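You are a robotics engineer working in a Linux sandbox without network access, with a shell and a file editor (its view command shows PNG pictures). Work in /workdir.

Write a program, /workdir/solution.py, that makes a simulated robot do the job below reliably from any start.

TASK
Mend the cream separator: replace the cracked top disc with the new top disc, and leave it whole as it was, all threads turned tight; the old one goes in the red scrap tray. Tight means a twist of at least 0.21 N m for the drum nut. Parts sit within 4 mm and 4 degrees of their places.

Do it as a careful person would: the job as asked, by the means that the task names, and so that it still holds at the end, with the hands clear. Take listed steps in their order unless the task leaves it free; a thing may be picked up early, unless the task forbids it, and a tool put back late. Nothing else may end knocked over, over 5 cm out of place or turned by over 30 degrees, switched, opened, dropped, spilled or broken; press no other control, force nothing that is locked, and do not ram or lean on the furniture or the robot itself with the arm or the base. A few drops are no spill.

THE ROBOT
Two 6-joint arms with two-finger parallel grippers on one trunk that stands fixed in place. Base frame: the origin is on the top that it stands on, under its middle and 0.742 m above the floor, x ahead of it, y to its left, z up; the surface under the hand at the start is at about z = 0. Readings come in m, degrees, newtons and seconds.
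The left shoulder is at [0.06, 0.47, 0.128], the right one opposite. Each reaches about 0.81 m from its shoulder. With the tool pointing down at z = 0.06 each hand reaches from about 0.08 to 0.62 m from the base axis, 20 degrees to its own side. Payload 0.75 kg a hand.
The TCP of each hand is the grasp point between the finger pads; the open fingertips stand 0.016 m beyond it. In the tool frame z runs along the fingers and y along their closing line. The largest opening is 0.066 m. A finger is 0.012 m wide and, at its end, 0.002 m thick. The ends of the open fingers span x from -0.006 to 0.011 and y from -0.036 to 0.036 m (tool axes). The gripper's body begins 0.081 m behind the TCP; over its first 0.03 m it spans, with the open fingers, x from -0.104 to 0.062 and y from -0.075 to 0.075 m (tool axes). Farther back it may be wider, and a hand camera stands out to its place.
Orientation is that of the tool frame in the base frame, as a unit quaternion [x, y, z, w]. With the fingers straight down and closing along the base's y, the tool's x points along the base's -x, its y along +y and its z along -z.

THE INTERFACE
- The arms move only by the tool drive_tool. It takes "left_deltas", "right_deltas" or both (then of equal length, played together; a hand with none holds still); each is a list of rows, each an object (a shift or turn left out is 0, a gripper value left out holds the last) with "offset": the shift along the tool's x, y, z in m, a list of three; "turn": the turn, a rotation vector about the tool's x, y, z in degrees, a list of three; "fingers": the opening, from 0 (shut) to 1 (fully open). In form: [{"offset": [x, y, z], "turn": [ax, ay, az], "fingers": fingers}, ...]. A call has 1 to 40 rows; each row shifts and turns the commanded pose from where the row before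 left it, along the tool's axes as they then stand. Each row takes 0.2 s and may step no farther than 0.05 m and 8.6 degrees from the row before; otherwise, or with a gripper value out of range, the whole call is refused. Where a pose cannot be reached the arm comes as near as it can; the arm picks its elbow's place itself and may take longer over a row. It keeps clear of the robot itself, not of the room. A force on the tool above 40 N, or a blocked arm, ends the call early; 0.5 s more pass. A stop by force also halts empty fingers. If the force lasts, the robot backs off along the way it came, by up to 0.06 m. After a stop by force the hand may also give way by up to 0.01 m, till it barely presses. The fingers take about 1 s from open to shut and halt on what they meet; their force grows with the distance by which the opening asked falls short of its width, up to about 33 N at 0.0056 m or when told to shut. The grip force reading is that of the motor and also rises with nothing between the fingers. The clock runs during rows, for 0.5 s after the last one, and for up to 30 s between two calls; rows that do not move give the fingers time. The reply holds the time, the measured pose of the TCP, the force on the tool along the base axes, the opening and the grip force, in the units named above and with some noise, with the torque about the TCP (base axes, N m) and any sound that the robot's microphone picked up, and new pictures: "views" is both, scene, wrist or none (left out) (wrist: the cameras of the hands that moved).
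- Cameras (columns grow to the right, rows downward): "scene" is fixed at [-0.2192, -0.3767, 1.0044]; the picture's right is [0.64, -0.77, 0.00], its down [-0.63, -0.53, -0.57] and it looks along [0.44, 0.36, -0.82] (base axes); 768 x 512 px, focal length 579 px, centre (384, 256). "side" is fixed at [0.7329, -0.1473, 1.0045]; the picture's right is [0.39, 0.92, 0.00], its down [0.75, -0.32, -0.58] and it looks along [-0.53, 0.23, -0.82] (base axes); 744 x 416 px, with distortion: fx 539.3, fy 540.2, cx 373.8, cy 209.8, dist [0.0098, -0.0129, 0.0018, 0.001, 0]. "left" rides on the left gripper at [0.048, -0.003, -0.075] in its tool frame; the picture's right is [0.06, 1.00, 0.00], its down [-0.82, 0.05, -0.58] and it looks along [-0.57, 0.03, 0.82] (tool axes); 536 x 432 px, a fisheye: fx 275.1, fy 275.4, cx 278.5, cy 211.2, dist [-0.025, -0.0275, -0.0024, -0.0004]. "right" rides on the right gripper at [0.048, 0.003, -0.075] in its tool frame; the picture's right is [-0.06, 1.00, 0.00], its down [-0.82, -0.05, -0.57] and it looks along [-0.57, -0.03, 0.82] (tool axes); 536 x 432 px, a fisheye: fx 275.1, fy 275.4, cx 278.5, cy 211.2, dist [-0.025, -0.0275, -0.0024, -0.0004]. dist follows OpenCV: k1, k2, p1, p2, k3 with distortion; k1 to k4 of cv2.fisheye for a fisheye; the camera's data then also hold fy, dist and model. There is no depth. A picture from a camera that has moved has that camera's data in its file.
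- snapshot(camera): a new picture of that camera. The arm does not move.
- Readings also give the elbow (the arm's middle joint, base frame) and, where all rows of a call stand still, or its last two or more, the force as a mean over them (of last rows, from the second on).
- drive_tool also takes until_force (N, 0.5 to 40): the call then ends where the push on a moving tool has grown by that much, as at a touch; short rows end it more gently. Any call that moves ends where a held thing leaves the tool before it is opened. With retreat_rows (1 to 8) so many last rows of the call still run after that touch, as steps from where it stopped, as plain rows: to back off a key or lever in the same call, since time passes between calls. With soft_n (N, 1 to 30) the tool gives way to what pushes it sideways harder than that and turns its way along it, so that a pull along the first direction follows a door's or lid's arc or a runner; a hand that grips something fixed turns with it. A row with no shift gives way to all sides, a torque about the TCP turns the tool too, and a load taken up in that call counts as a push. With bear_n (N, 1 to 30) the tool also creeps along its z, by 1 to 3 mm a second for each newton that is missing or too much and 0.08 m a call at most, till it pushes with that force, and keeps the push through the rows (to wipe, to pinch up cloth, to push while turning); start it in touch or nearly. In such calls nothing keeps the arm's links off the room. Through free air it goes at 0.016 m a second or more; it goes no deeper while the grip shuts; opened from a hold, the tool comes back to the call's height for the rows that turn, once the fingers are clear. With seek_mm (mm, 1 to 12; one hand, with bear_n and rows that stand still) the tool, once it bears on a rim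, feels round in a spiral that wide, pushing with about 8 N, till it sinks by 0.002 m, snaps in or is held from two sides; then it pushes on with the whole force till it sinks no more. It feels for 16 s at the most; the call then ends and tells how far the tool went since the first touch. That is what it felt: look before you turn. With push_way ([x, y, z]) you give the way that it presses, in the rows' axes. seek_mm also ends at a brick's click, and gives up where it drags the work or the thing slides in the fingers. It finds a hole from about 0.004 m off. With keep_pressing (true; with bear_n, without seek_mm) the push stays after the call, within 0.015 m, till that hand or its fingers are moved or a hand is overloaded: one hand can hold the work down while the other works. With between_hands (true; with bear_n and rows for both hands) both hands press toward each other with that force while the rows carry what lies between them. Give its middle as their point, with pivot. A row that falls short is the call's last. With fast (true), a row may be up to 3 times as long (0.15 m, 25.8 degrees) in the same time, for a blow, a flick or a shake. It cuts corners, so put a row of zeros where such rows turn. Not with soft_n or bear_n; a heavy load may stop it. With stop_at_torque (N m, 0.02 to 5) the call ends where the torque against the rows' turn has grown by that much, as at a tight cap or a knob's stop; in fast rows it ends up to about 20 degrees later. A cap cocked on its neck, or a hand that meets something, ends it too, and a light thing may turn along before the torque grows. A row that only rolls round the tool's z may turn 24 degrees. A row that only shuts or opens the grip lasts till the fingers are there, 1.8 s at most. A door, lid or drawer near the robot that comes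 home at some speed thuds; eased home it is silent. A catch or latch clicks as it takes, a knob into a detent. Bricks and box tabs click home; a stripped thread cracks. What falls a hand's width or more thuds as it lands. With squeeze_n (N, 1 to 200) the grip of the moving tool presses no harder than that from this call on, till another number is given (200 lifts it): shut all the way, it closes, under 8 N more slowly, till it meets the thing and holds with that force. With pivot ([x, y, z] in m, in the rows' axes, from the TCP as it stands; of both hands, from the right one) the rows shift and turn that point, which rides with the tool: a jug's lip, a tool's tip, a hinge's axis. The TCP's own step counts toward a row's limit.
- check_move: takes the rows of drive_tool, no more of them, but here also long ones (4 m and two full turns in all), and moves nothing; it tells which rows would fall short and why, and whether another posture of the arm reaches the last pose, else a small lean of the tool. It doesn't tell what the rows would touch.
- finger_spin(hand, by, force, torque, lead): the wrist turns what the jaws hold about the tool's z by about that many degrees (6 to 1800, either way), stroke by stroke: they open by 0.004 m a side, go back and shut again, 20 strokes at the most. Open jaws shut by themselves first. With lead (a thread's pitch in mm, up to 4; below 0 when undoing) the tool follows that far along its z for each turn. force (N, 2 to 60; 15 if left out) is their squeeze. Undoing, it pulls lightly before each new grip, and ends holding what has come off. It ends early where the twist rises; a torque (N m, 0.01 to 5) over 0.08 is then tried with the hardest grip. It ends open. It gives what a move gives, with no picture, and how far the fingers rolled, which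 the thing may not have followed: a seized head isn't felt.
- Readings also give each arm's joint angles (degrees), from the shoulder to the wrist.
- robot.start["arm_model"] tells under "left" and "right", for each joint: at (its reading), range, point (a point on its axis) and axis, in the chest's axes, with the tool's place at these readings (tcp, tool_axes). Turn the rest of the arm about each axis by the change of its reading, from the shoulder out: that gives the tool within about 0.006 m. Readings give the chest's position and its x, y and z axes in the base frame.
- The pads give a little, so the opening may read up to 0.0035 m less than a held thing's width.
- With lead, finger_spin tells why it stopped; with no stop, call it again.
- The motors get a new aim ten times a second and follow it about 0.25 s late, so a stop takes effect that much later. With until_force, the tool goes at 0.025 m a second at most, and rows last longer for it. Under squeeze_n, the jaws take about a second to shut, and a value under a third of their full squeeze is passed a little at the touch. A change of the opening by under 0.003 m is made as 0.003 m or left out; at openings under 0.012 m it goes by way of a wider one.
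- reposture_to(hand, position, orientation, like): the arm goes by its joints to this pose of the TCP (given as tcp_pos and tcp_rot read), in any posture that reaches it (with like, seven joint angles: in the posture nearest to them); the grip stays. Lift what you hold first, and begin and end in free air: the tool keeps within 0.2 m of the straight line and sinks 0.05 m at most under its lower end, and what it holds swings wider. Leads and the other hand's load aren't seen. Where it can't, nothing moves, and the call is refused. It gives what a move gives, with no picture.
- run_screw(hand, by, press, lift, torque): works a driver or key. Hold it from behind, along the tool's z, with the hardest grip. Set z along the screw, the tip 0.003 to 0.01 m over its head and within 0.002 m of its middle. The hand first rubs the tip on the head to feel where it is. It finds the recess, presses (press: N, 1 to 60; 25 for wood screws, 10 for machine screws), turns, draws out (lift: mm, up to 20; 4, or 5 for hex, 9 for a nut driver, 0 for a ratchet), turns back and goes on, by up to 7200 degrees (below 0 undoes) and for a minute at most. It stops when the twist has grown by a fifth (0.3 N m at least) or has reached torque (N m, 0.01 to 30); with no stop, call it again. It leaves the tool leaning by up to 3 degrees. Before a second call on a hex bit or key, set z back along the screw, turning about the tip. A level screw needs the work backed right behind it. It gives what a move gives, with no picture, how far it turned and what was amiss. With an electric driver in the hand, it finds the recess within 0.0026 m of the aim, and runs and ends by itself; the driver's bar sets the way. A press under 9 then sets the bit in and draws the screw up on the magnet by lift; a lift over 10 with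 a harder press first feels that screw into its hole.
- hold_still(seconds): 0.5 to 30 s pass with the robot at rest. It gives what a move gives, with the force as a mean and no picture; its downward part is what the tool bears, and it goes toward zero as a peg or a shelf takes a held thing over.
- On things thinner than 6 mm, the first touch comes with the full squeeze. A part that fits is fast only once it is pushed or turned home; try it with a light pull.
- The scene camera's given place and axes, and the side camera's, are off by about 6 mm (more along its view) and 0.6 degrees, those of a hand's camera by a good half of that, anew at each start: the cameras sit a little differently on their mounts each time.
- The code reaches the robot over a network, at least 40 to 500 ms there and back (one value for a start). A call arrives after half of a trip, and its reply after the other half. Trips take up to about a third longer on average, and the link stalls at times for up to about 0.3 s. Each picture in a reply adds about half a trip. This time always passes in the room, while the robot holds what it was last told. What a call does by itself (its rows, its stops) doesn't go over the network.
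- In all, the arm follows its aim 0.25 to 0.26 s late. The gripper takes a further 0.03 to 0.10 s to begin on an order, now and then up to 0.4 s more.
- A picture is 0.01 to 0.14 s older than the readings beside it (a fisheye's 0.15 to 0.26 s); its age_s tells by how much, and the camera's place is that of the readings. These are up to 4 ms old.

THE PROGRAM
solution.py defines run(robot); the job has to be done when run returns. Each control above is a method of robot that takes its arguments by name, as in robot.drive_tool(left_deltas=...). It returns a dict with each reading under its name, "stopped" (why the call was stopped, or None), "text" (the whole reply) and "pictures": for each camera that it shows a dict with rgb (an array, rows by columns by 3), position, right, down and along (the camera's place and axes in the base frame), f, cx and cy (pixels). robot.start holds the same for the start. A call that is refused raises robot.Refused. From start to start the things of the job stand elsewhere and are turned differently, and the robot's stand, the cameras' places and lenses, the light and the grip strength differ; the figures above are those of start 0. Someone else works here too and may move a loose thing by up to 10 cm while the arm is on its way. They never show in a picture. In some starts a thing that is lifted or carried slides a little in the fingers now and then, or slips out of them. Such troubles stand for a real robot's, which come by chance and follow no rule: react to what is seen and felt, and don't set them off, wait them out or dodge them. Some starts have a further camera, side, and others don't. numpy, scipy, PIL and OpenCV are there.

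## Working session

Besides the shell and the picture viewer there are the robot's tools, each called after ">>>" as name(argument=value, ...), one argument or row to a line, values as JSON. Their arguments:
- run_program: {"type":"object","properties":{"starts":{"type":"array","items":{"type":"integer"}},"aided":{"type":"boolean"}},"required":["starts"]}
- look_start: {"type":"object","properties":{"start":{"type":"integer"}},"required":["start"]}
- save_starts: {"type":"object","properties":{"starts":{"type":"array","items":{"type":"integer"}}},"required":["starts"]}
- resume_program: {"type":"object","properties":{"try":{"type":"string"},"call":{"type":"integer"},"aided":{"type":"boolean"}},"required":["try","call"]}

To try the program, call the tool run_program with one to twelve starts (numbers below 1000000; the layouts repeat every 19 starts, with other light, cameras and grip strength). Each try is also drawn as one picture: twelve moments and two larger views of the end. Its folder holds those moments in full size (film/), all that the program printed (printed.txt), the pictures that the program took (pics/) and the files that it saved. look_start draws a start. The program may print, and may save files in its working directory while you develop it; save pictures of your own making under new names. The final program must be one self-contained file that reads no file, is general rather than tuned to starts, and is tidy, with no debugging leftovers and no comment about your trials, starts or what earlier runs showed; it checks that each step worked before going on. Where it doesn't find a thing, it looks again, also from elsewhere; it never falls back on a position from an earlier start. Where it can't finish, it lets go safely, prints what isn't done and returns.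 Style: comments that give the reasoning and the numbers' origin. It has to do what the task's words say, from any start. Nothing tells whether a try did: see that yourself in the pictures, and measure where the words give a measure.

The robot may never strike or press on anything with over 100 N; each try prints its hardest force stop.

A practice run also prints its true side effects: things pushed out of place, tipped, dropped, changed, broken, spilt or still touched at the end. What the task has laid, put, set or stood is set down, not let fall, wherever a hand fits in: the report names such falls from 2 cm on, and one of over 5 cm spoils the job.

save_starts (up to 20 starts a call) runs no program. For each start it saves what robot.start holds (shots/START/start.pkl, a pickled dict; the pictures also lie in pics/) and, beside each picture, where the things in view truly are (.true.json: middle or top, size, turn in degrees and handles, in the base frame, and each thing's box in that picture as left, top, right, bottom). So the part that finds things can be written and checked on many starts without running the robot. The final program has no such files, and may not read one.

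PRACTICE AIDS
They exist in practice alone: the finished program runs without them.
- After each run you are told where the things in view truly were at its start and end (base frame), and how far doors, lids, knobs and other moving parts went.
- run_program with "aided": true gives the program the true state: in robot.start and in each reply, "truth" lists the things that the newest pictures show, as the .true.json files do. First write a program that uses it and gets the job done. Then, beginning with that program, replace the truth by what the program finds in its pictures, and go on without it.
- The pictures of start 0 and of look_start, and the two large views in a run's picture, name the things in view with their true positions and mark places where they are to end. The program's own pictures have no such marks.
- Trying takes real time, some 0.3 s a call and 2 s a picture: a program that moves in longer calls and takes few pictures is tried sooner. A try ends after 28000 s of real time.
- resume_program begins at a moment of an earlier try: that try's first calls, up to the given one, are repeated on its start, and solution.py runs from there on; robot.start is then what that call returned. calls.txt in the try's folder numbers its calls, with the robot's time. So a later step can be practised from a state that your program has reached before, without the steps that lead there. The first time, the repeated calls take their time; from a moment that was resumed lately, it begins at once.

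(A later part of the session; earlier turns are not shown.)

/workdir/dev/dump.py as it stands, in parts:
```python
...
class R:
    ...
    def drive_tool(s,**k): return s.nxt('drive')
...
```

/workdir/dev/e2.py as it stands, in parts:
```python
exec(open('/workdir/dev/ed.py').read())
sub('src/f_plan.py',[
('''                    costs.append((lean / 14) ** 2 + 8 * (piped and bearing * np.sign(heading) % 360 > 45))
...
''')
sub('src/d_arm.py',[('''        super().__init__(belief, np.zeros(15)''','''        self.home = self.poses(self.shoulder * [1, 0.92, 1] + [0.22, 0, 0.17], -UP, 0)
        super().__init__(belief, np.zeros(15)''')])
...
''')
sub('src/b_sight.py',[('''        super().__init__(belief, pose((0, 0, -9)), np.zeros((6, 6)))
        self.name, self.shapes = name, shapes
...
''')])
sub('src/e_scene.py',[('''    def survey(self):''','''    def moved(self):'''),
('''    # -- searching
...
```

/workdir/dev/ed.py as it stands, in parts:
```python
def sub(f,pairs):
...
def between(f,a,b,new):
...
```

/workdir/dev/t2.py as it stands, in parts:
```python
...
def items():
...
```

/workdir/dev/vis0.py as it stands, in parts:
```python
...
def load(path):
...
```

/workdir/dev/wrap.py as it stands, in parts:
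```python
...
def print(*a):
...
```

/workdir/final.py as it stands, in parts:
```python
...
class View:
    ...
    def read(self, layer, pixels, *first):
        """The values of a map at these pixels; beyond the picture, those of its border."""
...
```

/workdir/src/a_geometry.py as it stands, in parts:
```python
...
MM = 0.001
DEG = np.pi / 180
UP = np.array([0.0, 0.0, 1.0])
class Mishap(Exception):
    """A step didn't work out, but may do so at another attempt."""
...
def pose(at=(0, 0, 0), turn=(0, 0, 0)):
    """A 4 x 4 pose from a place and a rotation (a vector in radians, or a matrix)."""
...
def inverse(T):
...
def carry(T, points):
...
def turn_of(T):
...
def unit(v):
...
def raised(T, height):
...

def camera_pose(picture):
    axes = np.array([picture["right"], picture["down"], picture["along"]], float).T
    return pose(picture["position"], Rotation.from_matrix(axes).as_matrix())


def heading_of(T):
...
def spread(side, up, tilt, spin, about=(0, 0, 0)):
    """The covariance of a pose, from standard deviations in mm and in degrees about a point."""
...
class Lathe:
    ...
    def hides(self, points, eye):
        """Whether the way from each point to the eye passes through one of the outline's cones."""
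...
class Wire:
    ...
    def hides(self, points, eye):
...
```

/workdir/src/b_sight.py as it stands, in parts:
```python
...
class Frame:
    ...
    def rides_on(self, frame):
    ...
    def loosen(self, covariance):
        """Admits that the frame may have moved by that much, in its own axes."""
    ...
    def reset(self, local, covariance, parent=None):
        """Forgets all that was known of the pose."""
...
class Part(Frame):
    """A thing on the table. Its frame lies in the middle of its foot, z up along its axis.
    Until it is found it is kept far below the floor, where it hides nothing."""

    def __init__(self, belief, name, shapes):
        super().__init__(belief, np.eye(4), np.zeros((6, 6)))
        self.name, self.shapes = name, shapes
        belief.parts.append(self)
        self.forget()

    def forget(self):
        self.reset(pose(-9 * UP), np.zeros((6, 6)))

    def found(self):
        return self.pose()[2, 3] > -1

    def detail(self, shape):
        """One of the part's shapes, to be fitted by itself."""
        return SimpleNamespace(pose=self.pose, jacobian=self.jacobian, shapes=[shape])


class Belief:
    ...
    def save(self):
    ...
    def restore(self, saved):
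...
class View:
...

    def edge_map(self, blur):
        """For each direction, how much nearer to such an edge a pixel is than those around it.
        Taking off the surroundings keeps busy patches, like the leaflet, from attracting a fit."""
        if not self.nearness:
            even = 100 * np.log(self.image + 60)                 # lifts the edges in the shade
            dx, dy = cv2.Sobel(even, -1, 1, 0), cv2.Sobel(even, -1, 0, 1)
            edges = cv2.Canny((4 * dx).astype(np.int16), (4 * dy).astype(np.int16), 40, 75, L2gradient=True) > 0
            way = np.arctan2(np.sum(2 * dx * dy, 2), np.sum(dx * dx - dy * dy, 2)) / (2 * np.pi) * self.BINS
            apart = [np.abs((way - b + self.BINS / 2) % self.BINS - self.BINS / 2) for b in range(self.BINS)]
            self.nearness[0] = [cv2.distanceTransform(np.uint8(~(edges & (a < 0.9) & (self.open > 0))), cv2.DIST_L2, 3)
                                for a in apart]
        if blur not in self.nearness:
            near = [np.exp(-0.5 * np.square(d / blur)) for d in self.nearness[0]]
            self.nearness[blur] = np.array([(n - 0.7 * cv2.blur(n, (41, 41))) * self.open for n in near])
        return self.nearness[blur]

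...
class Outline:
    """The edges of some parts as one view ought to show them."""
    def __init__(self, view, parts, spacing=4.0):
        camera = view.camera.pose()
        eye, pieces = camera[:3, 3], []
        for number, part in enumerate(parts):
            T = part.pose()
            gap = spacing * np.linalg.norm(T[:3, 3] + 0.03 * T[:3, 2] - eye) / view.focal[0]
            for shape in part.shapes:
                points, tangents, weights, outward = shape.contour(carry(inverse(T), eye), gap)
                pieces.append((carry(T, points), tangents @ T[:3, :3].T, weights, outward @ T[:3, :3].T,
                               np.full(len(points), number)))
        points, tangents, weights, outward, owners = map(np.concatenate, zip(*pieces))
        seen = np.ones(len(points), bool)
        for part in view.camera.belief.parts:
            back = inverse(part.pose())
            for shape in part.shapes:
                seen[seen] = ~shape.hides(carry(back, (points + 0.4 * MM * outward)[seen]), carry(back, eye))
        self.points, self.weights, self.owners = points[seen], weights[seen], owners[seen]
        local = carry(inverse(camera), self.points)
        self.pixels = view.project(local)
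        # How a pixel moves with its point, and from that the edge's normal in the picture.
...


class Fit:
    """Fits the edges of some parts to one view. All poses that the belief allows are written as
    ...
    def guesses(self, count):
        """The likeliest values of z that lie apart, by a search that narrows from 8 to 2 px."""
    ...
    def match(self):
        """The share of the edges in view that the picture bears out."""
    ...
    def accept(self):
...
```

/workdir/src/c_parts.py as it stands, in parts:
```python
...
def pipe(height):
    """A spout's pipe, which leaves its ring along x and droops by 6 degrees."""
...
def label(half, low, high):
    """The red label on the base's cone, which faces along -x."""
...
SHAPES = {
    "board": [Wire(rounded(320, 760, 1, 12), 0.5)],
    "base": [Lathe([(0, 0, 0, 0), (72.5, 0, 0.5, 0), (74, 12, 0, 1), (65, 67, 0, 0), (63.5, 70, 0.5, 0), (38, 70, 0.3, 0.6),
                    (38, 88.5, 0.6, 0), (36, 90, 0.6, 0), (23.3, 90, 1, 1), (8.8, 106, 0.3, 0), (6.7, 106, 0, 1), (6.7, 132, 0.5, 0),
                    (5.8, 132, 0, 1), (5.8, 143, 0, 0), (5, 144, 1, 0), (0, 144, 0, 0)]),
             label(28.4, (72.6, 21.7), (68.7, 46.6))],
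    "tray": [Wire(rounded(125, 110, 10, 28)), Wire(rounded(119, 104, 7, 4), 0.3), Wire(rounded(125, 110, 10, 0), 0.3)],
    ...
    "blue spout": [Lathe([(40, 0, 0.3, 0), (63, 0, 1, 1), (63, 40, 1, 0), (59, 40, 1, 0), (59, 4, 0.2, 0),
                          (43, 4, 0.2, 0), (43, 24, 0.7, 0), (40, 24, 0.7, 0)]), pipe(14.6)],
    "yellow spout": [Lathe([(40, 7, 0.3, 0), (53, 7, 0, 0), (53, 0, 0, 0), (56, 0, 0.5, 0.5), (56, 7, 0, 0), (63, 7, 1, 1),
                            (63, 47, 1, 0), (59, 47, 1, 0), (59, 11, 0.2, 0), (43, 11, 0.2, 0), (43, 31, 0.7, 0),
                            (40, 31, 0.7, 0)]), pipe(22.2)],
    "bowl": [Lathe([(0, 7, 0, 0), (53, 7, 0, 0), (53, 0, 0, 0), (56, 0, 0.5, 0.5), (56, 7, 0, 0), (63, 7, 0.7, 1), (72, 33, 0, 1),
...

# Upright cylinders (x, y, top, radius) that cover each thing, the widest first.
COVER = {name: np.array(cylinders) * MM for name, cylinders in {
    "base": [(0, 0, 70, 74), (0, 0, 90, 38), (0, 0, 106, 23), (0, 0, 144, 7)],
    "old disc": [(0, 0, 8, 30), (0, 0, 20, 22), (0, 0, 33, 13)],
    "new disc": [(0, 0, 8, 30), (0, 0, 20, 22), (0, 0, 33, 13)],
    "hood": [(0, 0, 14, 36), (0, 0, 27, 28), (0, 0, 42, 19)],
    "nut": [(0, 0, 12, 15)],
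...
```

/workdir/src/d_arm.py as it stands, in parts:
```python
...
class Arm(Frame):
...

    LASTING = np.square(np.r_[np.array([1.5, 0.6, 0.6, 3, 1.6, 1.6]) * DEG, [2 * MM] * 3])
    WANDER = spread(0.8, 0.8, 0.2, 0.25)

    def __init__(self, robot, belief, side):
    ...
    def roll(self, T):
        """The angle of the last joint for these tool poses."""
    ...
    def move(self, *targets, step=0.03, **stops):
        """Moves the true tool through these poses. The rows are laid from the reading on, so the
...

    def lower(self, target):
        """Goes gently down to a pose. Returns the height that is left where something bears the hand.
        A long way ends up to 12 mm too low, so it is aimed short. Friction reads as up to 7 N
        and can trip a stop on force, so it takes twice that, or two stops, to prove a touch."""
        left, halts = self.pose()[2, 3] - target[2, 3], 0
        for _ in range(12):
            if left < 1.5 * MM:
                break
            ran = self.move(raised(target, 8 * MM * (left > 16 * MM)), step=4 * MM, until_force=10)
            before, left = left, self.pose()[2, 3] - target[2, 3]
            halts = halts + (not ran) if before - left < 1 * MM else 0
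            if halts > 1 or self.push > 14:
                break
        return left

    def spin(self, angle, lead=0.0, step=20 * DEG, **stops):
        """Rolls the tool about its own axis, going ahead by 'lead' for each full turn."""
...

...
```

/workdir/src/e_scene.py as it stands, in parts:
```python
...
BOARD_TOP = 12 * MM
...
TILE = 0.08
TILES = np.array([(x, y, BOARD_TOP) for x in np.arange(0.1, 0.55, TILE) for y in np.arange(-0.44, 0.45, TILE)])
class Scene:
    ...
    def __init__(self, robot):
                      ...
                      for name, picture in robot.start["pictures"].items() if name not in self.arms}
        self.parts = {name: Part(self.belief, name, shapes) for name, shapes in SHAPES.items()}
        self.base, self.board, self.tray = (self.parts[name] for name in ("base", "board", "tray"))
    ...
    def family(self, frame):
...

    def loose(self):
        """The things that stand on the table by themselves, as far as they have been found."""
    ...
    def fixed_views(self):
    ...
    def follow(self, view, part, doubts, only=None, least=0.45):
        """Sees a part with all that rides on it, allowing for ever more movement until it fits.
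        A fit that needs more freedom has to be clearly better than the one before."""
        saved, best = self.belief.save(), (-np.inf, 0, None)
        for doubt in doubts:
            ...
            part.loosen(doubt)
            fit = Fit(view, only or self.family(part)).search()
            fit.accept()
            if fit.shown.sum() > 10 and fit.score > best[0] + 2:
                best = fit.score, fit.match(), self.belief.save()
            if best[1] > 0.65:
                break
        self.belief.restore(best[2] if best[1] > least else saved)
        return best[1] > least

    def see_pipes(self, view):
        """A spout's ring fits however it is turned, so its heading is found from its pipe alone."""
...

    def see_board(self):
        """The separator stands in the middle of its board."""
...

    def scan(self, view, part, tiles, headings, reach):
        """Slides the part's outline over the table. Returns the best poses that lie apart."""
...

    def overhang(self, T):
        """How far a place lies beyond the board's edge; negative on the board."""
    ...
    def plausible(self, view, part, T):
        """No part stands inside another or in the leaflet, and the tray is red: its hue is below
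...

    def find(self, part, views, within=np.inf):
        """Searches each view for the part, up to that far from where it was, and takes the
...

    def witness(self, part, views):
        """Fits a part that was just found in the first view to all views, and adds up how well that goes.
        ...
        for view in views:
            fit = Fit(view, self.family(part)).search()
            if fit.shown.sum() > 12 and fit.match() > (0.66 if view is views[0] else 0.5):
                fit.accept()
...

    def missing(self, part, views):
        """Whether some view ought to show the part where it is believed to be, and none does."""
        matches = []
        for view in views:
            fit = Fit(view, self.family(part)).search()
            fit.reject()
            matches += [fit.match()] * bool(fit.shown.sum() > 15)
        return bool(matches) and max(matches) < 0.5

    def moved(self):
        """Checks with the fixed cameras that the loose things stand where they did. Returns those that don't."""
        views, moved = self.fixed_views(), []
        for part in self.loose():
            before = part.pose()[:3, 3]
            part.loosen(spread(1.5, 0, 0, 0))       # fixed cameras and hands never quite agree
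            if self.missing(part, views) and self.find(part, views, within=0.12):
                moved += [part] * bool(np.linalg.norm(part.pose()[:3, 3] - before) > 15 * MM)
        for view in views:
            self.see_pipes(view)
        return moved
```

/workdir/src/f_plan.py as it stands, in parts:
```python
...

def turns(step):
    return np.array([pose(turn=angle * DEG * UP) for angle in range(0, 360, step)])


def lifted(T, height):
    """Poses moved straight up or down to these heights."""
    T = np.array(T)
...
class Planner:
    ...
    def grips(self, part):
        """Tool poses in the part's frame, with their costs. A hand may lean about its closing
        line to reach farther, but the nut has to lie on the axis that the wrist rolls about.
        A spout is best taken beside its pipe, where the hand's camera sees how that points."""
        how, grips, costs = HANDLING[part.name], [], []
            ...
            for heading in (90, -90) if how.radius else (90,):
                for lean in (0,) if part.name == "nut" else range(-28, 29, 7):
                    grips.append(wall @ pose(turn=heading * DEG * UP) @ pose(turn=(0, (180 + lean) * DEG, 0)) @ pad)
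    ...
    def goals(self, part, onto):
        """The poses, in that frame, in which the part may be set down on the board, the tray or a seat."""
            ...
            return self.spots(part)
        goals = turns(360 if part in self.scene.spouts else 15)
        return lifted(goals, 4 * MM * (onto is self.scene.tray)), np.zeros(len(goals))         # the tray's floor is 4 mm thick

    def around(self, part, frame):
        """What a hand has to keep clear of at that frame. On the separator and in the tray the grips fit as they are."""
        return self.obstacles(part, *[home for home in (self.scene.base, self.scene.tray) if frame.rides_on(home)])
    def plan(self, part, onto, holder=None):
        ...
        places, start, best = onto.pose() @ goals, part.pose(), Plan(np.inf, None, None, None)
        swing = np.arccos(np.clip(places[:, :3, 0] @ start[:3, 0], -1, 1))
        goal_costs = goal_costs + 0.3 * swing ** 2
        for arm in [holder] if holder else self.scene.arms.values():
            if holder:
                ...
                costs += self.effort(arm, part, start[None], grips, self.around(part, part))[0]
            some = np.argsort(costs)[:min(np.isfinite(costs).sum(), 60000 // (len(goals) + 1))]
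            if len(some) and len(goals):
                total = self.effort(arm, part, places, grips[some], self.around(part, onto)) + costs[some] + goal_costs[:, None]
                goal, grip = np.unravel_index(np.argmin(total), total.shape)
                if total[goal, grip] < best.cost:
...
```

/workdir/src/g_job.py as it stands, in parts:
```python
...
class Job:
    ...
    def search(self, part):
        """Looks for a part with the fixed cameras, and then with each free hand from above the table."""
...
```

```bash
cd /workdir; sed -n '345,349p' runs/019_start9/calls.txt | cut -c1-150; sed -n '306,310p' runs/019_start12/calls.txt | cut -c1-150; 
python - <<'E'
import re,glob
tot=0; fs=[]
for f in glob.glob('/workdir/runs/019*/log.txt'):
    L=open(f).read().split('\n')
    for i,l in enumerate(L):
        if "'until_force': 10" in l:
            tot+=1
            if 'stopped' in l:
                j=i
                while j<len(L)-1 and 'lower left' not in L[j] and 'PULL' not in L[j]: j+=1
                k=i
                while '==' not in L[k]: k-=1
                fs.append((f[18:25],l.split()[0],' '.join(L[k].split()[2:]),L[j].split()[-2:],re.search(r'-> (\[[^]]*\])',l).group(1).split()[-1]))
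print(tot,len(fs))
for x in fs: print(*x)
E
cat > solution.py <<'E'
import numpy as np
from scipy.spatial.transform import Rotation
def run(robot):
    r=robot.start
    def show(r): print(r['clock'],np.round(np.array(r['left_tcp_pos'])*1000,1),r['left_wrist_force'],r['left_opening'],r['stopped'],[l for l in r['text'].split('\n') if l.strip() and not l.startswith(('clock','left_','right_','chest'))],[ (t['name'],t['centre'],t['tilt']) for t in r.get('truth',[]) if 'new' in t['name']])
    show(r)
    for k in range(3):
        R=Rotation.from_quat(r['left_tcp_rot']).as_matrix()
        r=robot.drive_tool(left_deltas=[{},{}],bear_n=6,seek_mm=3,push_way=(R.T@[0,0,-1]).tolist(),views='wrist')
        show(r)
E
```

```text
345 451.5 s drive_tool
346 451.6 s snapshot
347 453.5 s drive_tool
348 454.9 s drive_tool
349 456.8 s drive_tool
306 466.9 s snapshot
307 469.1 s drive_tool
308 471.2 s drive_tool
309 472.7 s drive_tool
310 474.3 s drive_tool
804 54
start17 179 take_up left nut ['10.2', 'False'] 173.7]
start17 180 take_up left nut ['10.2', 'False'] 173.7]
start17 242 align left board ['left', '-0.0'] 62.3]
start18 181 take_up right nut ['9.4', 'False'] 174.9]
start9/ 204 take_up left nut ['9.6', 'False'] 173.9]
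start9/ 205 take_up left nut ['9.6', 'False'] 173.9]
start9/ 347 align left ['left', '22.2'] 175.7]
start9/ 348 align left ['left', '22.2'] 175.2]
start9/ 349 align left ['left', '22.2'] 171.1]
start9/ 350 align left ['left', '22.2'] ]
start9/ 351 align left ['left', '22.2'] 167.3]
start9/ 352 align left ['left', '22.2'] 166.3]
start9/ 382 align left ['left', '18.0'] 173.7]
start9/ 383 align left ['left', '18.0'] 163.3]
start9/ 384 align left ['left', '18.0'] 162.4]
start9/ 385 align left ['left', '18.0'] 162.3]
start9/ 422 align left ['left', '18.7'] 173.3]
start9/ 423 align left ['left', '18.7'] 162.4]
start9/ 424 align left ['left', '18.7'] 163.2]
start9/ 425 align left ['left', '18.7'] 162.5]
start9/ 455 align left ['left', '19.4'] 173.2]
start9/ 456 align left ['left', '19.4'] 164.5]
start9/ 457 align left ['left', '19.4'] 164.3]
start9/ 458 align left ['left', '19.4'] 164.6]
start9/ 483 align left ['left', '0.2'] ]
start2/ 178 take_up right nut ['9.5', 'False'] 170.2]
start2/ 179 take_up right nut ['9.5', 'False'] 170.3]
start6/ 177 take_up right nut ['9.6', 'False'] ]
start6/ 178 take_up right nut ['9.6', 'False'] 170.9]
start6/ 373 align right ['left', '0.6'] 165.3]
start14 183 take_up right nut ['9.9', 'False'] 174.9]
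start14 184 take_up right nut ['9.9', 'False'] 174.9]
start10 189 take_up right nut ['9.1', 'False'] ]
start10 190 take_up right nut ['9.1', 'False'] ]
start13 40 align left board ['left', '2.4'] 85.6]
start13 183 take_up left nut ['9.7', 'False'] 173.5]
start13 184 take_up left nut ['9.7', 'False'] 173.5]
start16 44 align left board ['left', '2.5'] 83.8]
start16 46 align left board ['left', '2.5'] ]
start16 187 take_up left nut ['9.7', 'False'] 171.8]
start16 188 take_up left nut ['9.7', 'False'] 171.8]
start15 193 take_up right nut ['9.4', 'False'] 170.2]
start15 283 align right tray ['left', '1.3'] 53.3]
start15 378 align right ['left', '1.5'] 146.1]
start15 533 align left ['left', '0.8'] 143.7]
start11 106 align left board ['left', '2.6'] 54.4]
start12 170 take_up left nut ['9.9', 'False'] 176.2]
start12 171 take_up left nut ['9.9', 'False'] 176.2]
start12 307 align left ['left', '19.9'] 174.3]
start12 308 align left ['left', '19.9'] 162.9]
start12 309 align left ['left', '19.9'] 163.1]
start12 310 align left ['left', '19.9'] 162.9]
start12 396 align left ['left', '1.5'] 177.3]
start12 397 align left ['left', '1.5'] 175.1]
```

>>> resume_program(
  try="019_start9",
  call=347,
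  aided=true,
)

```text
start 9: the program ran to its end; ended at 490 s after 3 calls; force stops 0; side effects: cs disc is still touched; picture: runs/020_start9/film.png
truly, at the start (base frame, m): new top disc middle [0.235, -0.095, 0.029], turned 18.0 degrees; skim milk spout middle [0.346, 0.069, 0.102], turned 110.0 degrees; cream spout middle [0.346, 0.021, 0.139], turned -110.0 degrees; milk bowl middle [0.355, 0.045, 0.193], turned -90.0 degrees; scrap top [0.27, -0.25, 0.016], turned -90.0 degrees; red scrap tray middle [0.27, -0.25, 0.026], turned -90.0 degrees; separator leaflet middle [0.631, 0.27, 0.133], turned -91.0 degrees
truly, at the end (base frame, m): new top disc middle [0.355, 0.046, 0.123], turned 50.0 degrees; drum hood middle [0.248, 0.128, 0.033], turned -89.0 degrees; skim milk spout middle [0.254, 0.281, 0.032], turned 120.0 degrees; cream spout middle [0.434, -0.199, 0.036], turned -86.0 degrees; milk bowl middle [0.422, 0.344, 0.05], turned -88.0 degrees; cracked top disc middle [0.271, -0.248, 0.033], turned -93.0 degrees; scrap top [0.27, -0.25, 0.016], turned -90.0 degrees; separator base middle [0.355, 0.045, 0.084], turned -90.0 degrees; separator board middle [0.355, 0.045, 0.006], turned -90.0 degrees; red scrap tray middle [0.27, -0.25, 0.026], turned -90.0 degrees; separator leaflet middle [0.631, 0.27, 0.133], turned -91.0 degrees
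453.5 [352.3  37.7 175.7] [-2.4, 2.5, -0.5] 0.0248 stopped in row 4 (left hand): the force on the tool changed by as much as was asked; the commanded pose now lies on the row's line, as far along as the tool got ["left joints allow a turn about the tool's z of: [160.0, -180.0]", "stopped in row 4 (left hand): the force on the tool changed by as much as was asked; the commanded pose now lies on the row's line, as far along as the tool got"] [('new top disc', [0.356, 0.043, 0.15], 2)]
458.4 [352.2  38.3 164.6] [-0.5, 0.2, 1.3] 0.0233 stopped in row 2 (left hand): it sank and bears again, or is held from two sides; the commanded pose is now the measured one ["left joints allow a turn about the tool's z of: [160.0, -180.0]", 'the left tool went since the first touch: [-0.0007, 0.0021, -0.0113]', 'stopped in row 2 (left hand): it sank and bears again, or is held from two sides; the commanded pose is now the measured one'] [('new top disc', [0.354, 0.048, 0.14], 18)]
472.7 [350.5  38.2 158.5] [0.6, -0.5, -0.3] 0.0233 stopped in row 2 (left hand): it sank and bears again, or is held from two sides; the commanded pose is now the measured one ["left joints allow a turn about the tool's z of: [160.0, -180.0]", 'the left tool went since the first touch: [-0.0013, 0.0001, -0.0066]', 'stopped in row 2 (left hand): it sank and bears again, or is held from two sides; the commanded pose is now the measured one'] [('new top disc', [0.354, 0.047, 0.133], 14)]
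489.6 [350.6  39.1 148.1] [0.6, -1.1, 0.8] 0.0233 stopped in row 2 (left hand): it sank and bears again, or is held from two sides; the commanded pose is now the measured one ["left joints allow a turn about the tool's z of: [160.0, -180.0]", 'the left tool went since the first touch: [0.0002, 0.0007, -0.0066]', 'stopped in row 2 (left hand): it sank and bears again, or is held from two sides; the commanded pose is now the measured one'] [('new top disc', [0.355, 0.046, 0.123], 8)]
```

```bash
cd /workdir; cat src/a_geometry.py > solution.py; cat >> solution.py <<'E'
def run(robot):
    r=robot.start
    def show(r): print(r['clock'],np.round(np.array(r['left_tcp_pos'])*1000,1),r['left_wrist_force'],r['left_opening'],(r['stopped'] or '')[:30],[(t['centre'],t['tilt']) for t in r.get('truth',[]) if 'new' in t['name']])
    show(r)
    m=robot.start.get('arm_model')
    hand=0.2
    for k in range(5):
        now=pose(r['left_tcp_pos'],Rotation.from_quat(r['left_tcp_rot']).as_matrix())
        if now[2,3]<0.148: break
        wrist=carry(now,-hand*UP); lever=now[:3,3]-wrist
        path=[now]
        for i in range(1,18):
            a=i*np.pi/4; d=1.5*MM*np.array([np.cos(a),np.sin(a),0])*(i<17)
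            path.append(raised(pose(wrist,np.cross(lever,d)/(lever@lever))@pose(-wrist)@now,-0.5*MM*i))
        rows=[{'offset':(inverse(a)@b)[:3,3].tolist(),'turn':(turn_of(inverse(a)@b)/DEG).tolist()} for a,b in zip(path,path[1:])]
        r=robot.drive_tool(left_deltas=rows+[{}],until_force=10,views='wrist')
        show(r)
E
python - <<'E'
import pickle,numpy as np
s=pickle.load(open('/workdir/shots/0/start.pkl','rb')); m=s['arm_model']['left']; print(np.linalg.norm(np.array(m['point'][5])-m['tcp']))
E
```

```text
0.19970873791599608
```

>>> resume_program(
  try="019_start9",
  call=347,
  aided=true,
)

```text
start 9: the program ran to its end; ended at 471 s after 5 calls; force stops 0; side effects: cs disc is still touched; picture: runs/021_start9/film.png
truly, at the start (base frame, m): new top disc middle [0.235, -0.095, 0.029], turned 18.0 degrees; skim milk spout middle [0.346, 0.069, 0.102], turned 110.0 degrees; cream spout middle [0.346, 0.021, 0.139], turned -110.0 degrees; milk bowl middle [0.355, 0.045, 0.193], turned -90.0 degrees; scrap top [0.27, -0.25, 0.016], turned -90.0 degrees; red scrap tray middle [0.27, -0.25, 0.026], turned -90.0 degrees; separator leaflet middle [0.631, 0.27, 0.133], turned -91.0 degrees
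truly, at the end (base frame, m): new top disc middle [0.354, 0.045, 0.147], turned 48.0 degrees; drum hood middle [0.248, 0.128, 0.033], turned -89.0 degrees; skim milk spout middle [0.254, 0.281, 0.032], turned 120.0 degrees; cream spout middle [0.434, -0.199, 0.036], turned -86.0 degrees; milk bowl middle [0.422, 0.344, 0.05], turned -88.0 degrees; drum nut middle [0.401, 0.187, 0.018], turned 81.0 degrees; cracked top disc middle [0.271, -0.248, 0.033], turned -93.0 degrees; scrap top [0.27, -0.25, 0.016], turned -90.0 degrees; separator base middle [0.355, 0.045, 0.084], turned -90.0 degrees; separator board middle [0.355, 0.045, 0.006], turned -90.0 degrees; red scrap tray middle [0.27, -0.25, 0.026], turned -90.0 degrees; separator leaflet middle [0.631, 0.27, 0.133], turned -91.0 degrees
453.5 [352.3  37.7 175.7] [-2.4, 2.5, -0.5] 0.0248 stopped in row 4 (left hand):  [([0.356, 0.043, 0.15], 2)]
457.4 [351.8  37.3 174.5] [-1.7, 1.6, -0.6] 0.0248 stopped in row 17 (left hand): [([0.355, 0.043, 0.149], 3)]
459.9 [352.5  37.3 174.6] [-2.6, 1.7, 2.2] 0.0248 stopped in row 9 (left hand):  [([0.356, 0.043, 0.149], 3)]
464.2 [353.7  35.2 172.9] [-1.7, 3.3, 6.2] 0.0237  [([0.356, 0.044, 0.148], 16)]
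468.0 [353.6  35.2 172.5] [0.1, -0.1, 1.3] 0.0233 stopped in row 16 (left hand): [([0.356, 0.045, 0.148], 16)]
470.7 [351.8  35.8 171.8] [-1.6, 2.0, -1.9] 0.0233 stopped in row 10 (left hand): [([0.354, 0.045, 0.147], 17)]
```

```bash
cd /workdir; cp -r src src_019; cat > /tmp/ed1.py <<'E'
exec(open('/workdir/dev/ed.py').read())
sub('src/b_sight.py',[
('''    """A thing on the table. Its frame lies in the middle of its foot, z up along its axis.
    Until it is found it is kept far below the floor, where it hides nothing."""

    def __init__(self, belief, name, shapes):
        super().__init__(belief, np.eye(4), np.zeros((6, 6)))
        self.name, self.shapes = name, shapes
''','''    """A thing on the table. Its frame lies in the middle of its foot, z up along its axis. Its
    body and the marks that tell its heading can be fitted by themselves. Until it is found it
    is kept far below the floor, where it hides nothing."""

    def __init__(self, belief, name, body, marks=()):
        super().__init__(belief, np.eye(4), np.zeros((6, 6)))
        self.name, self.shapes = name, [*body, *marks]
        self.body, self.marks = (SimpleNamespace(pose=self.pose, jacobian=self.jacobian, shapes=shapes)
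                                 for shapes in (body, marks))
'''),
('''
    def detail(self, shape):
        """One of the part's shapes, to be fitted by itself."""
        return SimpleNamespace(pose=self.pose, jacobian=self.jacobian, shapes=[shape])
''',''),
('''    def edge_map(self, blur):''','''    def clear(self, points):
        """Whether no part stands between each point and the camera."""
        eye, seen = self.camera.pose()[:3, 3], np.ones(len(points), bool)
        for part in self.camera.belief.parts:
            back = inverse(part.pose())
            for shape in part.shapes:
                seen[seen] = ~shape.hides(carry(back, points[seen]), carry(back, eye))
        return seen

    def tints(self, points, depth):
        """The colours, whatever their brightness, at points that far inside a part; NaN where they don't show."""
        pixels = self.pixels(points)
        colours = np.log(self.read(self.image.transpose(2, 0, 1), pixels, slice(None)).T + 20)
        seen = self.clear(points + depth * unit(self.camera.pose()[:3, 3] - points)) & (self.read(self.open, pixels) > 0)
        return np.where(seen[:, None], colours - colours.mean(1)[:, None], np.nan)

    def edge_map(self, blur):'''),
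('''        seen = np.ones(len(points), bool)
        for part in view.camera.belief.parts:
            back = inverse(part.pose())
            for shape in part.shapes:
                seen[seen] = ~shape.hides(carry(back, (points + 0.4 * MM * outward)[seen]), carry(back, eye))
''','''        seen = view.clear(points + 0.4 * MM * outward)
'''),
])
sub('src/a_geometry.py',[
('''def camera_pose(picture):''','''def turns(step):
    """Poses that go all round the upright in steps of so many degrees."""
    return np.array([pose(turn=angle * DEG * UP) for angle in range(0, 360, step)])


def camera_pose(picture):''')])
sub('src/c_parts.py',[
('''(5.8, 132, 0, 1), (5.8, 143, 0, 0), (5, 144, 1, 0), (0, 144, 0, 0)]),
             label(28.4, (72.6, 21.7), (68.7, 46.6))],''','''(5.8, 132, 0, 1), (5.8, 143, 0, 0), (5, 144, 1, 0), (0, 144, 0, 0)])],'''),
(''']), pipe(14.6)],''','''])],'''),
(''']), pipe(22.2)],''','''])],'''),
('''}

# Upright cylinders''','''}
MARKS = {"base": [label(28.4, (72.6, 21.7), (68.7, 46.6))], "blue spout": [pipe(14.6)], "yellow spout": [pipe(22.2)]}

# Upright cylinders'''),
])
sub('src/d_arm.py',[
('[1.5, 0.6, 0.6, 3, 1.6, 1.6]','[1.5, 0.6, 0.6, 3, 2, 3]'),
])
between('src/d_arm.py','    def lower(self, target):','    def spin(self','''    def lower(self, target):
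        """Goes gently down to a pose. Returns the height that is left where something bears the hand.
        A long way ends up to 12 mm too low, so it is aimed short. Friction reads as up to 7 N, so a
        touch takes 10. Pushing on would twist a part in the fingers, unless it is all but seated."""
        left, touches = self.pose()[2, 3] - target[2, 3], 0
        for _ in range(10):
            if left < 1.5 * MM or touches > (left < 6 * MM):
                break
            ran = self.move(raised(target, 8 * MM * (left > 16 * MM)), step=2 * MM, until_force=10)
            left, touches = self.pose()[2, 3] - target[2, 3], touches + (not ran or self.push > 12)
        return left

''')
sub('src/e_scene.py',[
('Part(self.belief, name, shapes) for name, shapes in SHAPES.items()}','Part(self.belief, name, body, MARKS.get(name, ())) for name, body in SHAPES.items()}'),
('''    def loose(self):''','''    def bodies(self, frame):
        return [part.body for part in self.family(frame)]

    def loose(self):'''),
('''        """Sees a part with all that rides on it, allowing for ever more movement until it fits.
        A fit that needs more freedom has to be clearly better than the one before."""''',
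'''        """Sees a part with all that rides on it, allowing for ever more movement until it fits.
        A fit that needs more freedom has to be clearly better than the one before. The marks are
        left out: among so many edges they count too little to be sure of, yet would fix the heading."""'''),
('''            fit = Fit(view, only or self.family(part)).search()
            fit.accept()
            if fit.shown.sum() > 10 and fit.score > best[0] + 2:
                best = fit.score, fit.match(), self.belief.save()
            if best[1] > 0.65:
                break
''','''            fit = Fit(view, only or self.bodies(part)).search()
            fit.accept()
            if fit.shown.sum() > 10 and fit.score > best[0] + 2:
                best = fit.score, fit.match(), self.belief.save()
            if best[1] > max(least, 0.65) or fit.shown.sum() <= 10:
                break
'''),
])
between('src/e_scene.py','    def see_pipes(self','    def see_board','''    def pipe_turn(self, view, spout):
        """The turn that lays a spout's pipe on a strip of its ring's colour, or None. The strip is compared with
        those 12 degrees to either side. A pipe gives a contrast of 0.15 to 0.3, other things 0.11 at the most."""
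        around = turns(3)

        def tints(points, depth):
            points = np.einsum("aij,pj->api", around[:, :3, :3], points).reshape(-1, 3)
            return view.tints(carry(spout.pose(), points), depth).reshape(len(around), -1, 3)

        ring = tints([(r * MM, 0, COVER[spout.name][0, 2] - 10 * MM) for r in (58, 64)], 0).reshape(-1, 3)
        if np.isfinite(ring[:, 0]).sum() < 10:
            return None
        axis = carry(spout.marks.shapes[0].place, np.outer(np.linspace(12, 48, 5) * MM, UP))
        unlike = np.linalg.norm(tints(axis, 14 * MM) - np.nanmedian(ring, 0), axis=2)
        contrast = np.minimum(np.roll(unlike, 4, 0), np.roll(unlike, -4, 0)) - unlike
        contrast = np.nan_to_num(np.clip(contrast, -0.3, 0.3)).mean(1)
        return around[contrast.argmax()] if contrast.max() > 0.12 else None

    def see_pipes(self, view):
        """A spout's ring fits however it is turned, so its heading is found from its pipe alone:
        by its edges where it is believed to be, or else by its colour and then by its edges."""
        for spout in self.spouts:
            if self.follow(view, spout, [0, spread(0, 0, 0, 5)], [spout.marks], least=0.7):
                continue
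            saved, turn = self.belief.save(), self.pipe_turn(view, spout)
            if turn is not None:
                spout.local = spout.local @ turn
                if not self.follow(view, spout, [spread(0, 0, 0, 5)], [spout.marks], least=0.6):
                    self.belief.restore(saved)
                elif abs(heading_of(turn)) > 15 * DEG:
                    raise Mishap(f"the {spout.name} points another way")

''')
between('src/e_scene.py','    def scan(self','    def overhang','''    def sought(self, part):
        """The edges by which a part is searched for. The base needs its label and the pipes for its heading."""
        return self.family(part) if part is self.base else self.bodies(part)

    def scan(self, view, part, tiles, headings, reach):
        """Slides the part's outline over the table. Returns the best poses that lie apart."""
        steps = np.arange(-reach, reach + MM, 5 * MM)
        shifts = np.array([(x, y, 0) for x in steps for y in steps])
        found, part.parent = [], None
        for tile in tiles:
            for heading in headings:
                part.local = pose(tile, heading * DEG * UP)
                outline = Outline(view, self.sought(part))
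                some = slice(None, None, len(outline.points) // 400 + 1)
                pixels = view.pixels(outline.points[some] + shifts[:, None])
                weights = outline.weights[some] / (outline.weights[some].sum() + 20)
                scores = view.read(view.edge_map(3), pixels, outline.bins[some]) @ weights
                found.append((scores.max(), pose(tile + shifts[scores.argmax()], heading * DEG * UP)))
        best = []
        for _, T in sorted(found, key=lambda item: -item[0]):
            if all(np.linalg.norm(T[:3, 3] - other[:3, 3]) > 0.02 for other in best):
                best.append(T)
        return best

''')
between('src/e_scene.py','    def find(self','    def witness','''    def guesses(self, view, part, within):
        """The likeliest poses of a part by one view, each with its doubt and the frame that it is given in."""
        tiles = TILES[np.linalg.norm(TILES[:, :2] - part.pose()[:2, 3], axis=1) < within + 0.7 * TILE]
        headings = range(0, 180, 15) if part is self.tray else [heading_of(part.pose()) / DEG]
        places = [T for T in self.scan(view, part, tiles, headings, TILE / 2) if self.plausible(view, part, T)][:5]
        if part in (self.base, self.tray):
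            places = [self.scan(view, part, [T[:3, 3]], range(0, 360, 6), 5 * MM)[0] for T in places]
        if part is self.tray:                   # it is nearly square
            places += [T @ turns(90)[1] for T in places]
        # A thing with its middle on the board stands flat. Else it lies on the table or aslant over the edge.
        return [(T, spread(15, 0.3, 0.1, 6), None) if part is self.base or self.overhang(T) < -10 * MM else
                (raised(T, -BOARD_TOP / 2), spread(15, 5, 9, 6), None) for T in places]

    def find(self, part, views, within=np.inf, also=()):
        """Searches each view for the part, up to that far from where it was and also at
        some given poses, and takes the pose that all the views together bear out best."""
        saved, best = self.belief.save(), (0, None)
        for view in views:
            for guess in [*self.guesses(view, part, within), *also]:
                self.belief.restore(saved)
                part.reset(*guess)
                score = self.witness(part, [view] + [other for other in views if other is not view])
                if score > best[0]:
                    best = score, self.belief.save()
            self.belief.restore(saved)
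        self.belief.restore(best[1] or saved)
        return best[1] is not None

''')
sub('src/e_scene.py',[
('''            fit = Fit(view, self.family(part)).search()
            if fit.shown.sum() > 12''','''            fit = Fit(view, self.sought(part)).search()
            if fit.shown.sum() > 12'''),
])
between('src/e_scene.py','    def missing(self',None,'''    def missing(self, part, views):
        """Whether some view ought to show the part about where it is believed to be, and none does."""
        saved, matches = self.belief.save(), []
        for view in views:
            part.loosen(spread(4, 0, 0, 0))         # fixed cameras and hands never quite agree
            fit = Fit(view, self.bodies(part)).search()
            matches += [fit.match()] * bool(fit.shown.sum() > 15)
            self.belief.restore(saved)
        return bool(matches) and max(matches) < 0.55

    def moved(self):
        """Checks with the fixed cameras that the loose things stand where they did. Returns those that don't."""
        views, moved = self.fixed_views(), []
        for part in self.loose():
            before = part.pose()[:3, 3]
            if self.missing(part, views) and self.find(part, views, within=0.12):
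                moved += [part] * bool(np.linalg.norm(part.pose()[:3, 3] - before) > 15 * MM)
        for view in views:
            self.see_pipes(view)
        return moved
''')
sub('src/f_plan.py',[
('''def turns(step):
    return np.array([pose(turn=angle * DEG * UP) for angle in range(0, 360, step)])


''',''),
('''        """Tool poses in the part's frame, with their costs. A hand may lean about its closing
        line to reach farther, but the nut has to lie on the axis that the wrist rolls about.
        A spout is best taken beside its pipe, where the hand's camera sees how that points."""''',
'''        """Tool poses in the part's frame, with their costs. A hand may lean about its closing
        line to reach farther. The nut has to lie on the axis that the wrist rolls about. A spout
        is best taken beside its pipe, where the hand's camera sees how that points."""'''),
('(0,) if part.name == "nut" else range(-28, 29, 7)','range(-28, 29, 7)'),
('''        goals = turns(360 if part in self.scene.spouts else 15)
        return lifted(goals, 4 * MM * (onto is self.scene.tray)), np.zeros(len(goals))         # the tray's floor is 4 mm thick
''','''        goals = turns(360 if part in self.scene.spouts else 15)
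        if onto is self.scene.tray:
            return lifted(goals, 4 * MM), np.zeros(len(goals))                  # its floor is 4 mm thick
        return goals, 4 * (1 - goals[:, 0, 0]) * (part.name == "bowl")          # best turned as it was
'''),
('''        swing = np.arccos(np.clip(places[:, :3, 0] @ start[:3, 0], -1, 1))
        goal_costs = goal_costs + 0.3 * swing ** 2
''',''),
('''            some = np.argsort(costs)''','''            if part.name == "nut" and (part.rides_on(self.scene.base) or onto.rides_on(self.scene.base)):
                costs[grips[:, 2, 2] > -np.cos(6 * DEG)] = np.inf               # no lean on the thread
            some = np.argsort(costs)'''),
('''                goal, grip = np.unravel''','''                total += 0.3 * np.square(arm.roll(places[:, None] @ grips[some]) - arm.roll(start @ grips[some]))
                goal, grip = np.unravel'''),
])
E
python /tmp/ed1.py; grep -n "detail\|shapes\[1\]" src/*.py dev/wrap.py
```

```text
(no output)
```

>>> save_starts(
  starts=[1003,2011,3057,4120,5555,6001,7777,8123,9042,10101,21212,32323,43434,54545,65656,76767,87878,98989,123456,654321],
)

```text
shots/1003: start.pkl, pics/000_scene.true.json, pics/000_right.true.json, pics/000_left.true.json, pics/000_side.true.json
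shots/2011: start.pkl, pics/000_scene.true.json, pics/000_right.true.json, pics/000_left.true.json, pics/000_side.true.json
shots/3057: start.pkl, pics/000_scene.true.json, pics/000_right.true.json, pics/000_left.true.json, pics/000_side.true.json
shots/4120: start.pkl, pics/000_scene.true.json, pics/000_right.true.json, pics/000_left.true.json, pics/000_side.true.json
shots/5555: start.pkl, pics/000_scene.true.json, pics/000_right.true.json, pics/000_left.true.json, pics/000_side.true.json
shots/6001: start.pkl, pics/000_scene.true.json, pics/000_right.true.json, pics/000_left.true.json, pics/000_side.true.json
shots/7777: start.pkl, pics/000_scene.true.json, pics/000_right.true.json, pics/000_left.true.json, pics/000_side.true.json
shots/8123: start.pkl, pics/000_scene.true.json, pics/000_right.true.json, pics/000_left.true.json, pics/000_side.true.json
shots/9042: start.pkl, pics/000_scene.true.json, pics/000_right.true.json, pics/000_left.true.json, pics/000_side.true.json
shots/10101: start.pkl, pics/000_scene.true.json, pics/000_right.true.json, pics/000_left.true.json, pics/000_side.true.json
shots/21212: start.pkl, pics/000_scene.true.json, pics/000_right.true.json, pics/000_left.true.json, pics/000_side.true.json
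shots/32323: start.pkl, pics/000_scene.true.json, pics/000_right.true.json, pics/000_left.true.json, pics/000_side.true.json
shots/43434: start.pkl, pics/000_scene.true.json, pics/000_right.true.json, pics/000_left.true.json, pics/000_side.true.json
shots/54545: start.pkl, pics/000_scene.true.json, pics/000_right.true.json, pics/000_left.true.json, pics/000_side.true.json
shots/65656: start.pkl, pics/000_scene.true.json, pics/000_right.true.json, pics/000_left.true.json, pics/000_side.true.json
shots/76767: start.pkl, pics/000_scene.true.json, pics/000_right.true.json, pics/000_left.true.json, pics/000_side.true.json
shots/87878: start.pkl, pics/000_scene.true.json, pics/000_right.true.json, pics/000_left.true.json, pics/000_side.true.json
shots/98989: start.pkl, pics/000_scene.true.json, pics/000_right.true.json, pics/000_left.true.json, pics/000_side.true.json
shots/123456: start.pkl, pics/000_scene.true.json, pics/000_right.true.json, pics/000_left.true.json, pics/000_side.true.json
shots/654321: start.pkl, pics/000_scene.true.json, pics/000_right.true.json, pics/000_left.true.json, pics/000_side.true.json
```

```bash
cd /workdir; diff -q src src_019; grep -n "def pipe_turn\|def guesses\|def sought\|def tints" src/*.py; cat dev/t8.py dev/t9.py
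```

```text
Files src/a_geometry.py and src_019/a_geometry.py differ
Files src/b_sight.py and src_019/b_sight.py differ
Files src/c_parts.py and src_019/c_parts.py differ
Files src/d_arm.py and src_019/d_arm.py differ
Files src/e_scene.py and src_019/e_scene.py differ
Files src/f_plan.py and src_019/f_plan.py differ
src/b_sight.py:148:    def tints(self, points, depth):
src/b_sight.py:240:    def guesses(self, count):
src/e_scene.py:104:    def pipe_turn(self, view, spout):
src/e_scene.py:109:        def tints(points, depth):
src/e_scene.py:145:    def sought(self, part):
src/e_scene.py:186:    def guesses(self, view, part, within):
exec(open('/workdir/dev/lib.py').read())
L,MT=pickle.load(open('/workdir/dev/finger.pkl','rb'))
for i in map(int,sys.argv[1:]):
    r=Fake(i); s=Scene(r); t=time.time()
    for side,a in s.arms.items():
        s.calibrate(a); d=inverse(MT[(i,side)])@a.camera.local
        print(i,side,'mount err',(d[:3,3]/MM).round(1),(turn_of(d)/DEG).round(2),np.sqrt(np.diag(s.belief.covariance)[a.camera.index])[:3]/MM)
    v=s.fixed_views()[0]
    for n,heads in (('base',[0]),('tray',np.arange(0,180,15)*DEG),('new disc',[0])):
        p=s.parts[n]; t=time.time(); c=s.scan(v,p,TILES,heads,TILE/2)[:6]; t=time.time()-t; out=[]
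        saved=s.belief.save(); best=None
        for T in c:
            s.belief.restore(saved); p.reset(T,spread(6,0.3 if n=='base' else 4,9 if 'disc' in n else 0.05,0 if 'disc' in n else 8))
            f=Fit(v,s.family(p)).search(); f.accept()
            out.append('%.0f:%.1f/%.2f'%(np.linalg.norm(p.pose()[:2,3]-r.true[n][:2,3])/MM,f.score,f.match()))
            if best is None or f.score>best[0]: best=(f.score,s.belief.save())
        s.belief.restore(best[1])
        print('  ',n,'%.1fs'%t,'  '.join(out))
exec(open('/workdir/dev/lib.py').read())
ims=[]
for i in map(int,sys.argv[1:]):
    r=Fake(i); s=Scene(r); pl=Planner(s); P=s.parts; t=time.time()
    for n in ('base','board','tray','new disc'): P[n].reset(r.true[n],spread(1,1,1,1))
    if r.T['new disc']['tilt']: P['new disc'].local=P['new disc'].local@pose(turn=(0,0,-r.T['new disc']['yaw']*DEG))@pose((0.004,0,0),(0,-16*DEG,0))
    steps=[(n,s.board) for n in ('bowl','yellow spout','blue spout','nut','hood')]+[('old disc',s.tray),('new disc',s.seats['old disc'])]+[(n,s.seats[n]) for n in ('hood','nut','blue spout','yellow spout','bowl')]
    im=np.full((300,480,3),255,np.uint8); px=lambda p:(int(240-p[1]*450),int(280-p[0]*450)); out=[]
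    c=r.true['board'][:3,3]; cv2.rectangle(im,px(c+[.16,.38,0]),px(c-[.16,.38,0]),(150,150,150))
    for k,(n,onto) in enumerate(steps):
        res=pl.plan(P[n],onto)
        if res is None: out.append(n+' NONE'); break
        cost,arm,g,goal=res; T0=P[n].pose()@g; P[n].reset(goal,spread(1,1,1,1),onto); T1=P[n].pose()@g
        if onto is s.board: P[n].hand_to(None)
        out.append('%s %s %.1f L%.0f r%.0f>%.0f'%(n[:4],arm.side[0],cost,np.degrees(np.arccos(-T0[2,2])),arm.roll(T0)/DEG,arm.roll(T1)/DEG)+(' b%.0f'%(np.degrees(np.arctan2(g[1,3],g[0,3]))) if 'spout' in n else ''))
        if k<7:
            for T in (T0,T1): cv2.line(im,px(T[:3,3]),px(T[:3,3]+T[:3,0]*0.03),(255,0,0) if arm.side=='left' else (0,150,0),2)
        if k==4:
            for x,y,_,rad in pl.obstacles(): cv2.circle(im,px((x,y)),int(rad*450),(0,0,0))
    cv2.putText(im,str(i),(5,20),0,0.6,(0,0,0)); ims.append(im)
    print(i,'%.0fs'%(time.time()-t),' | '.join(out))
sheet(ims,3)
```

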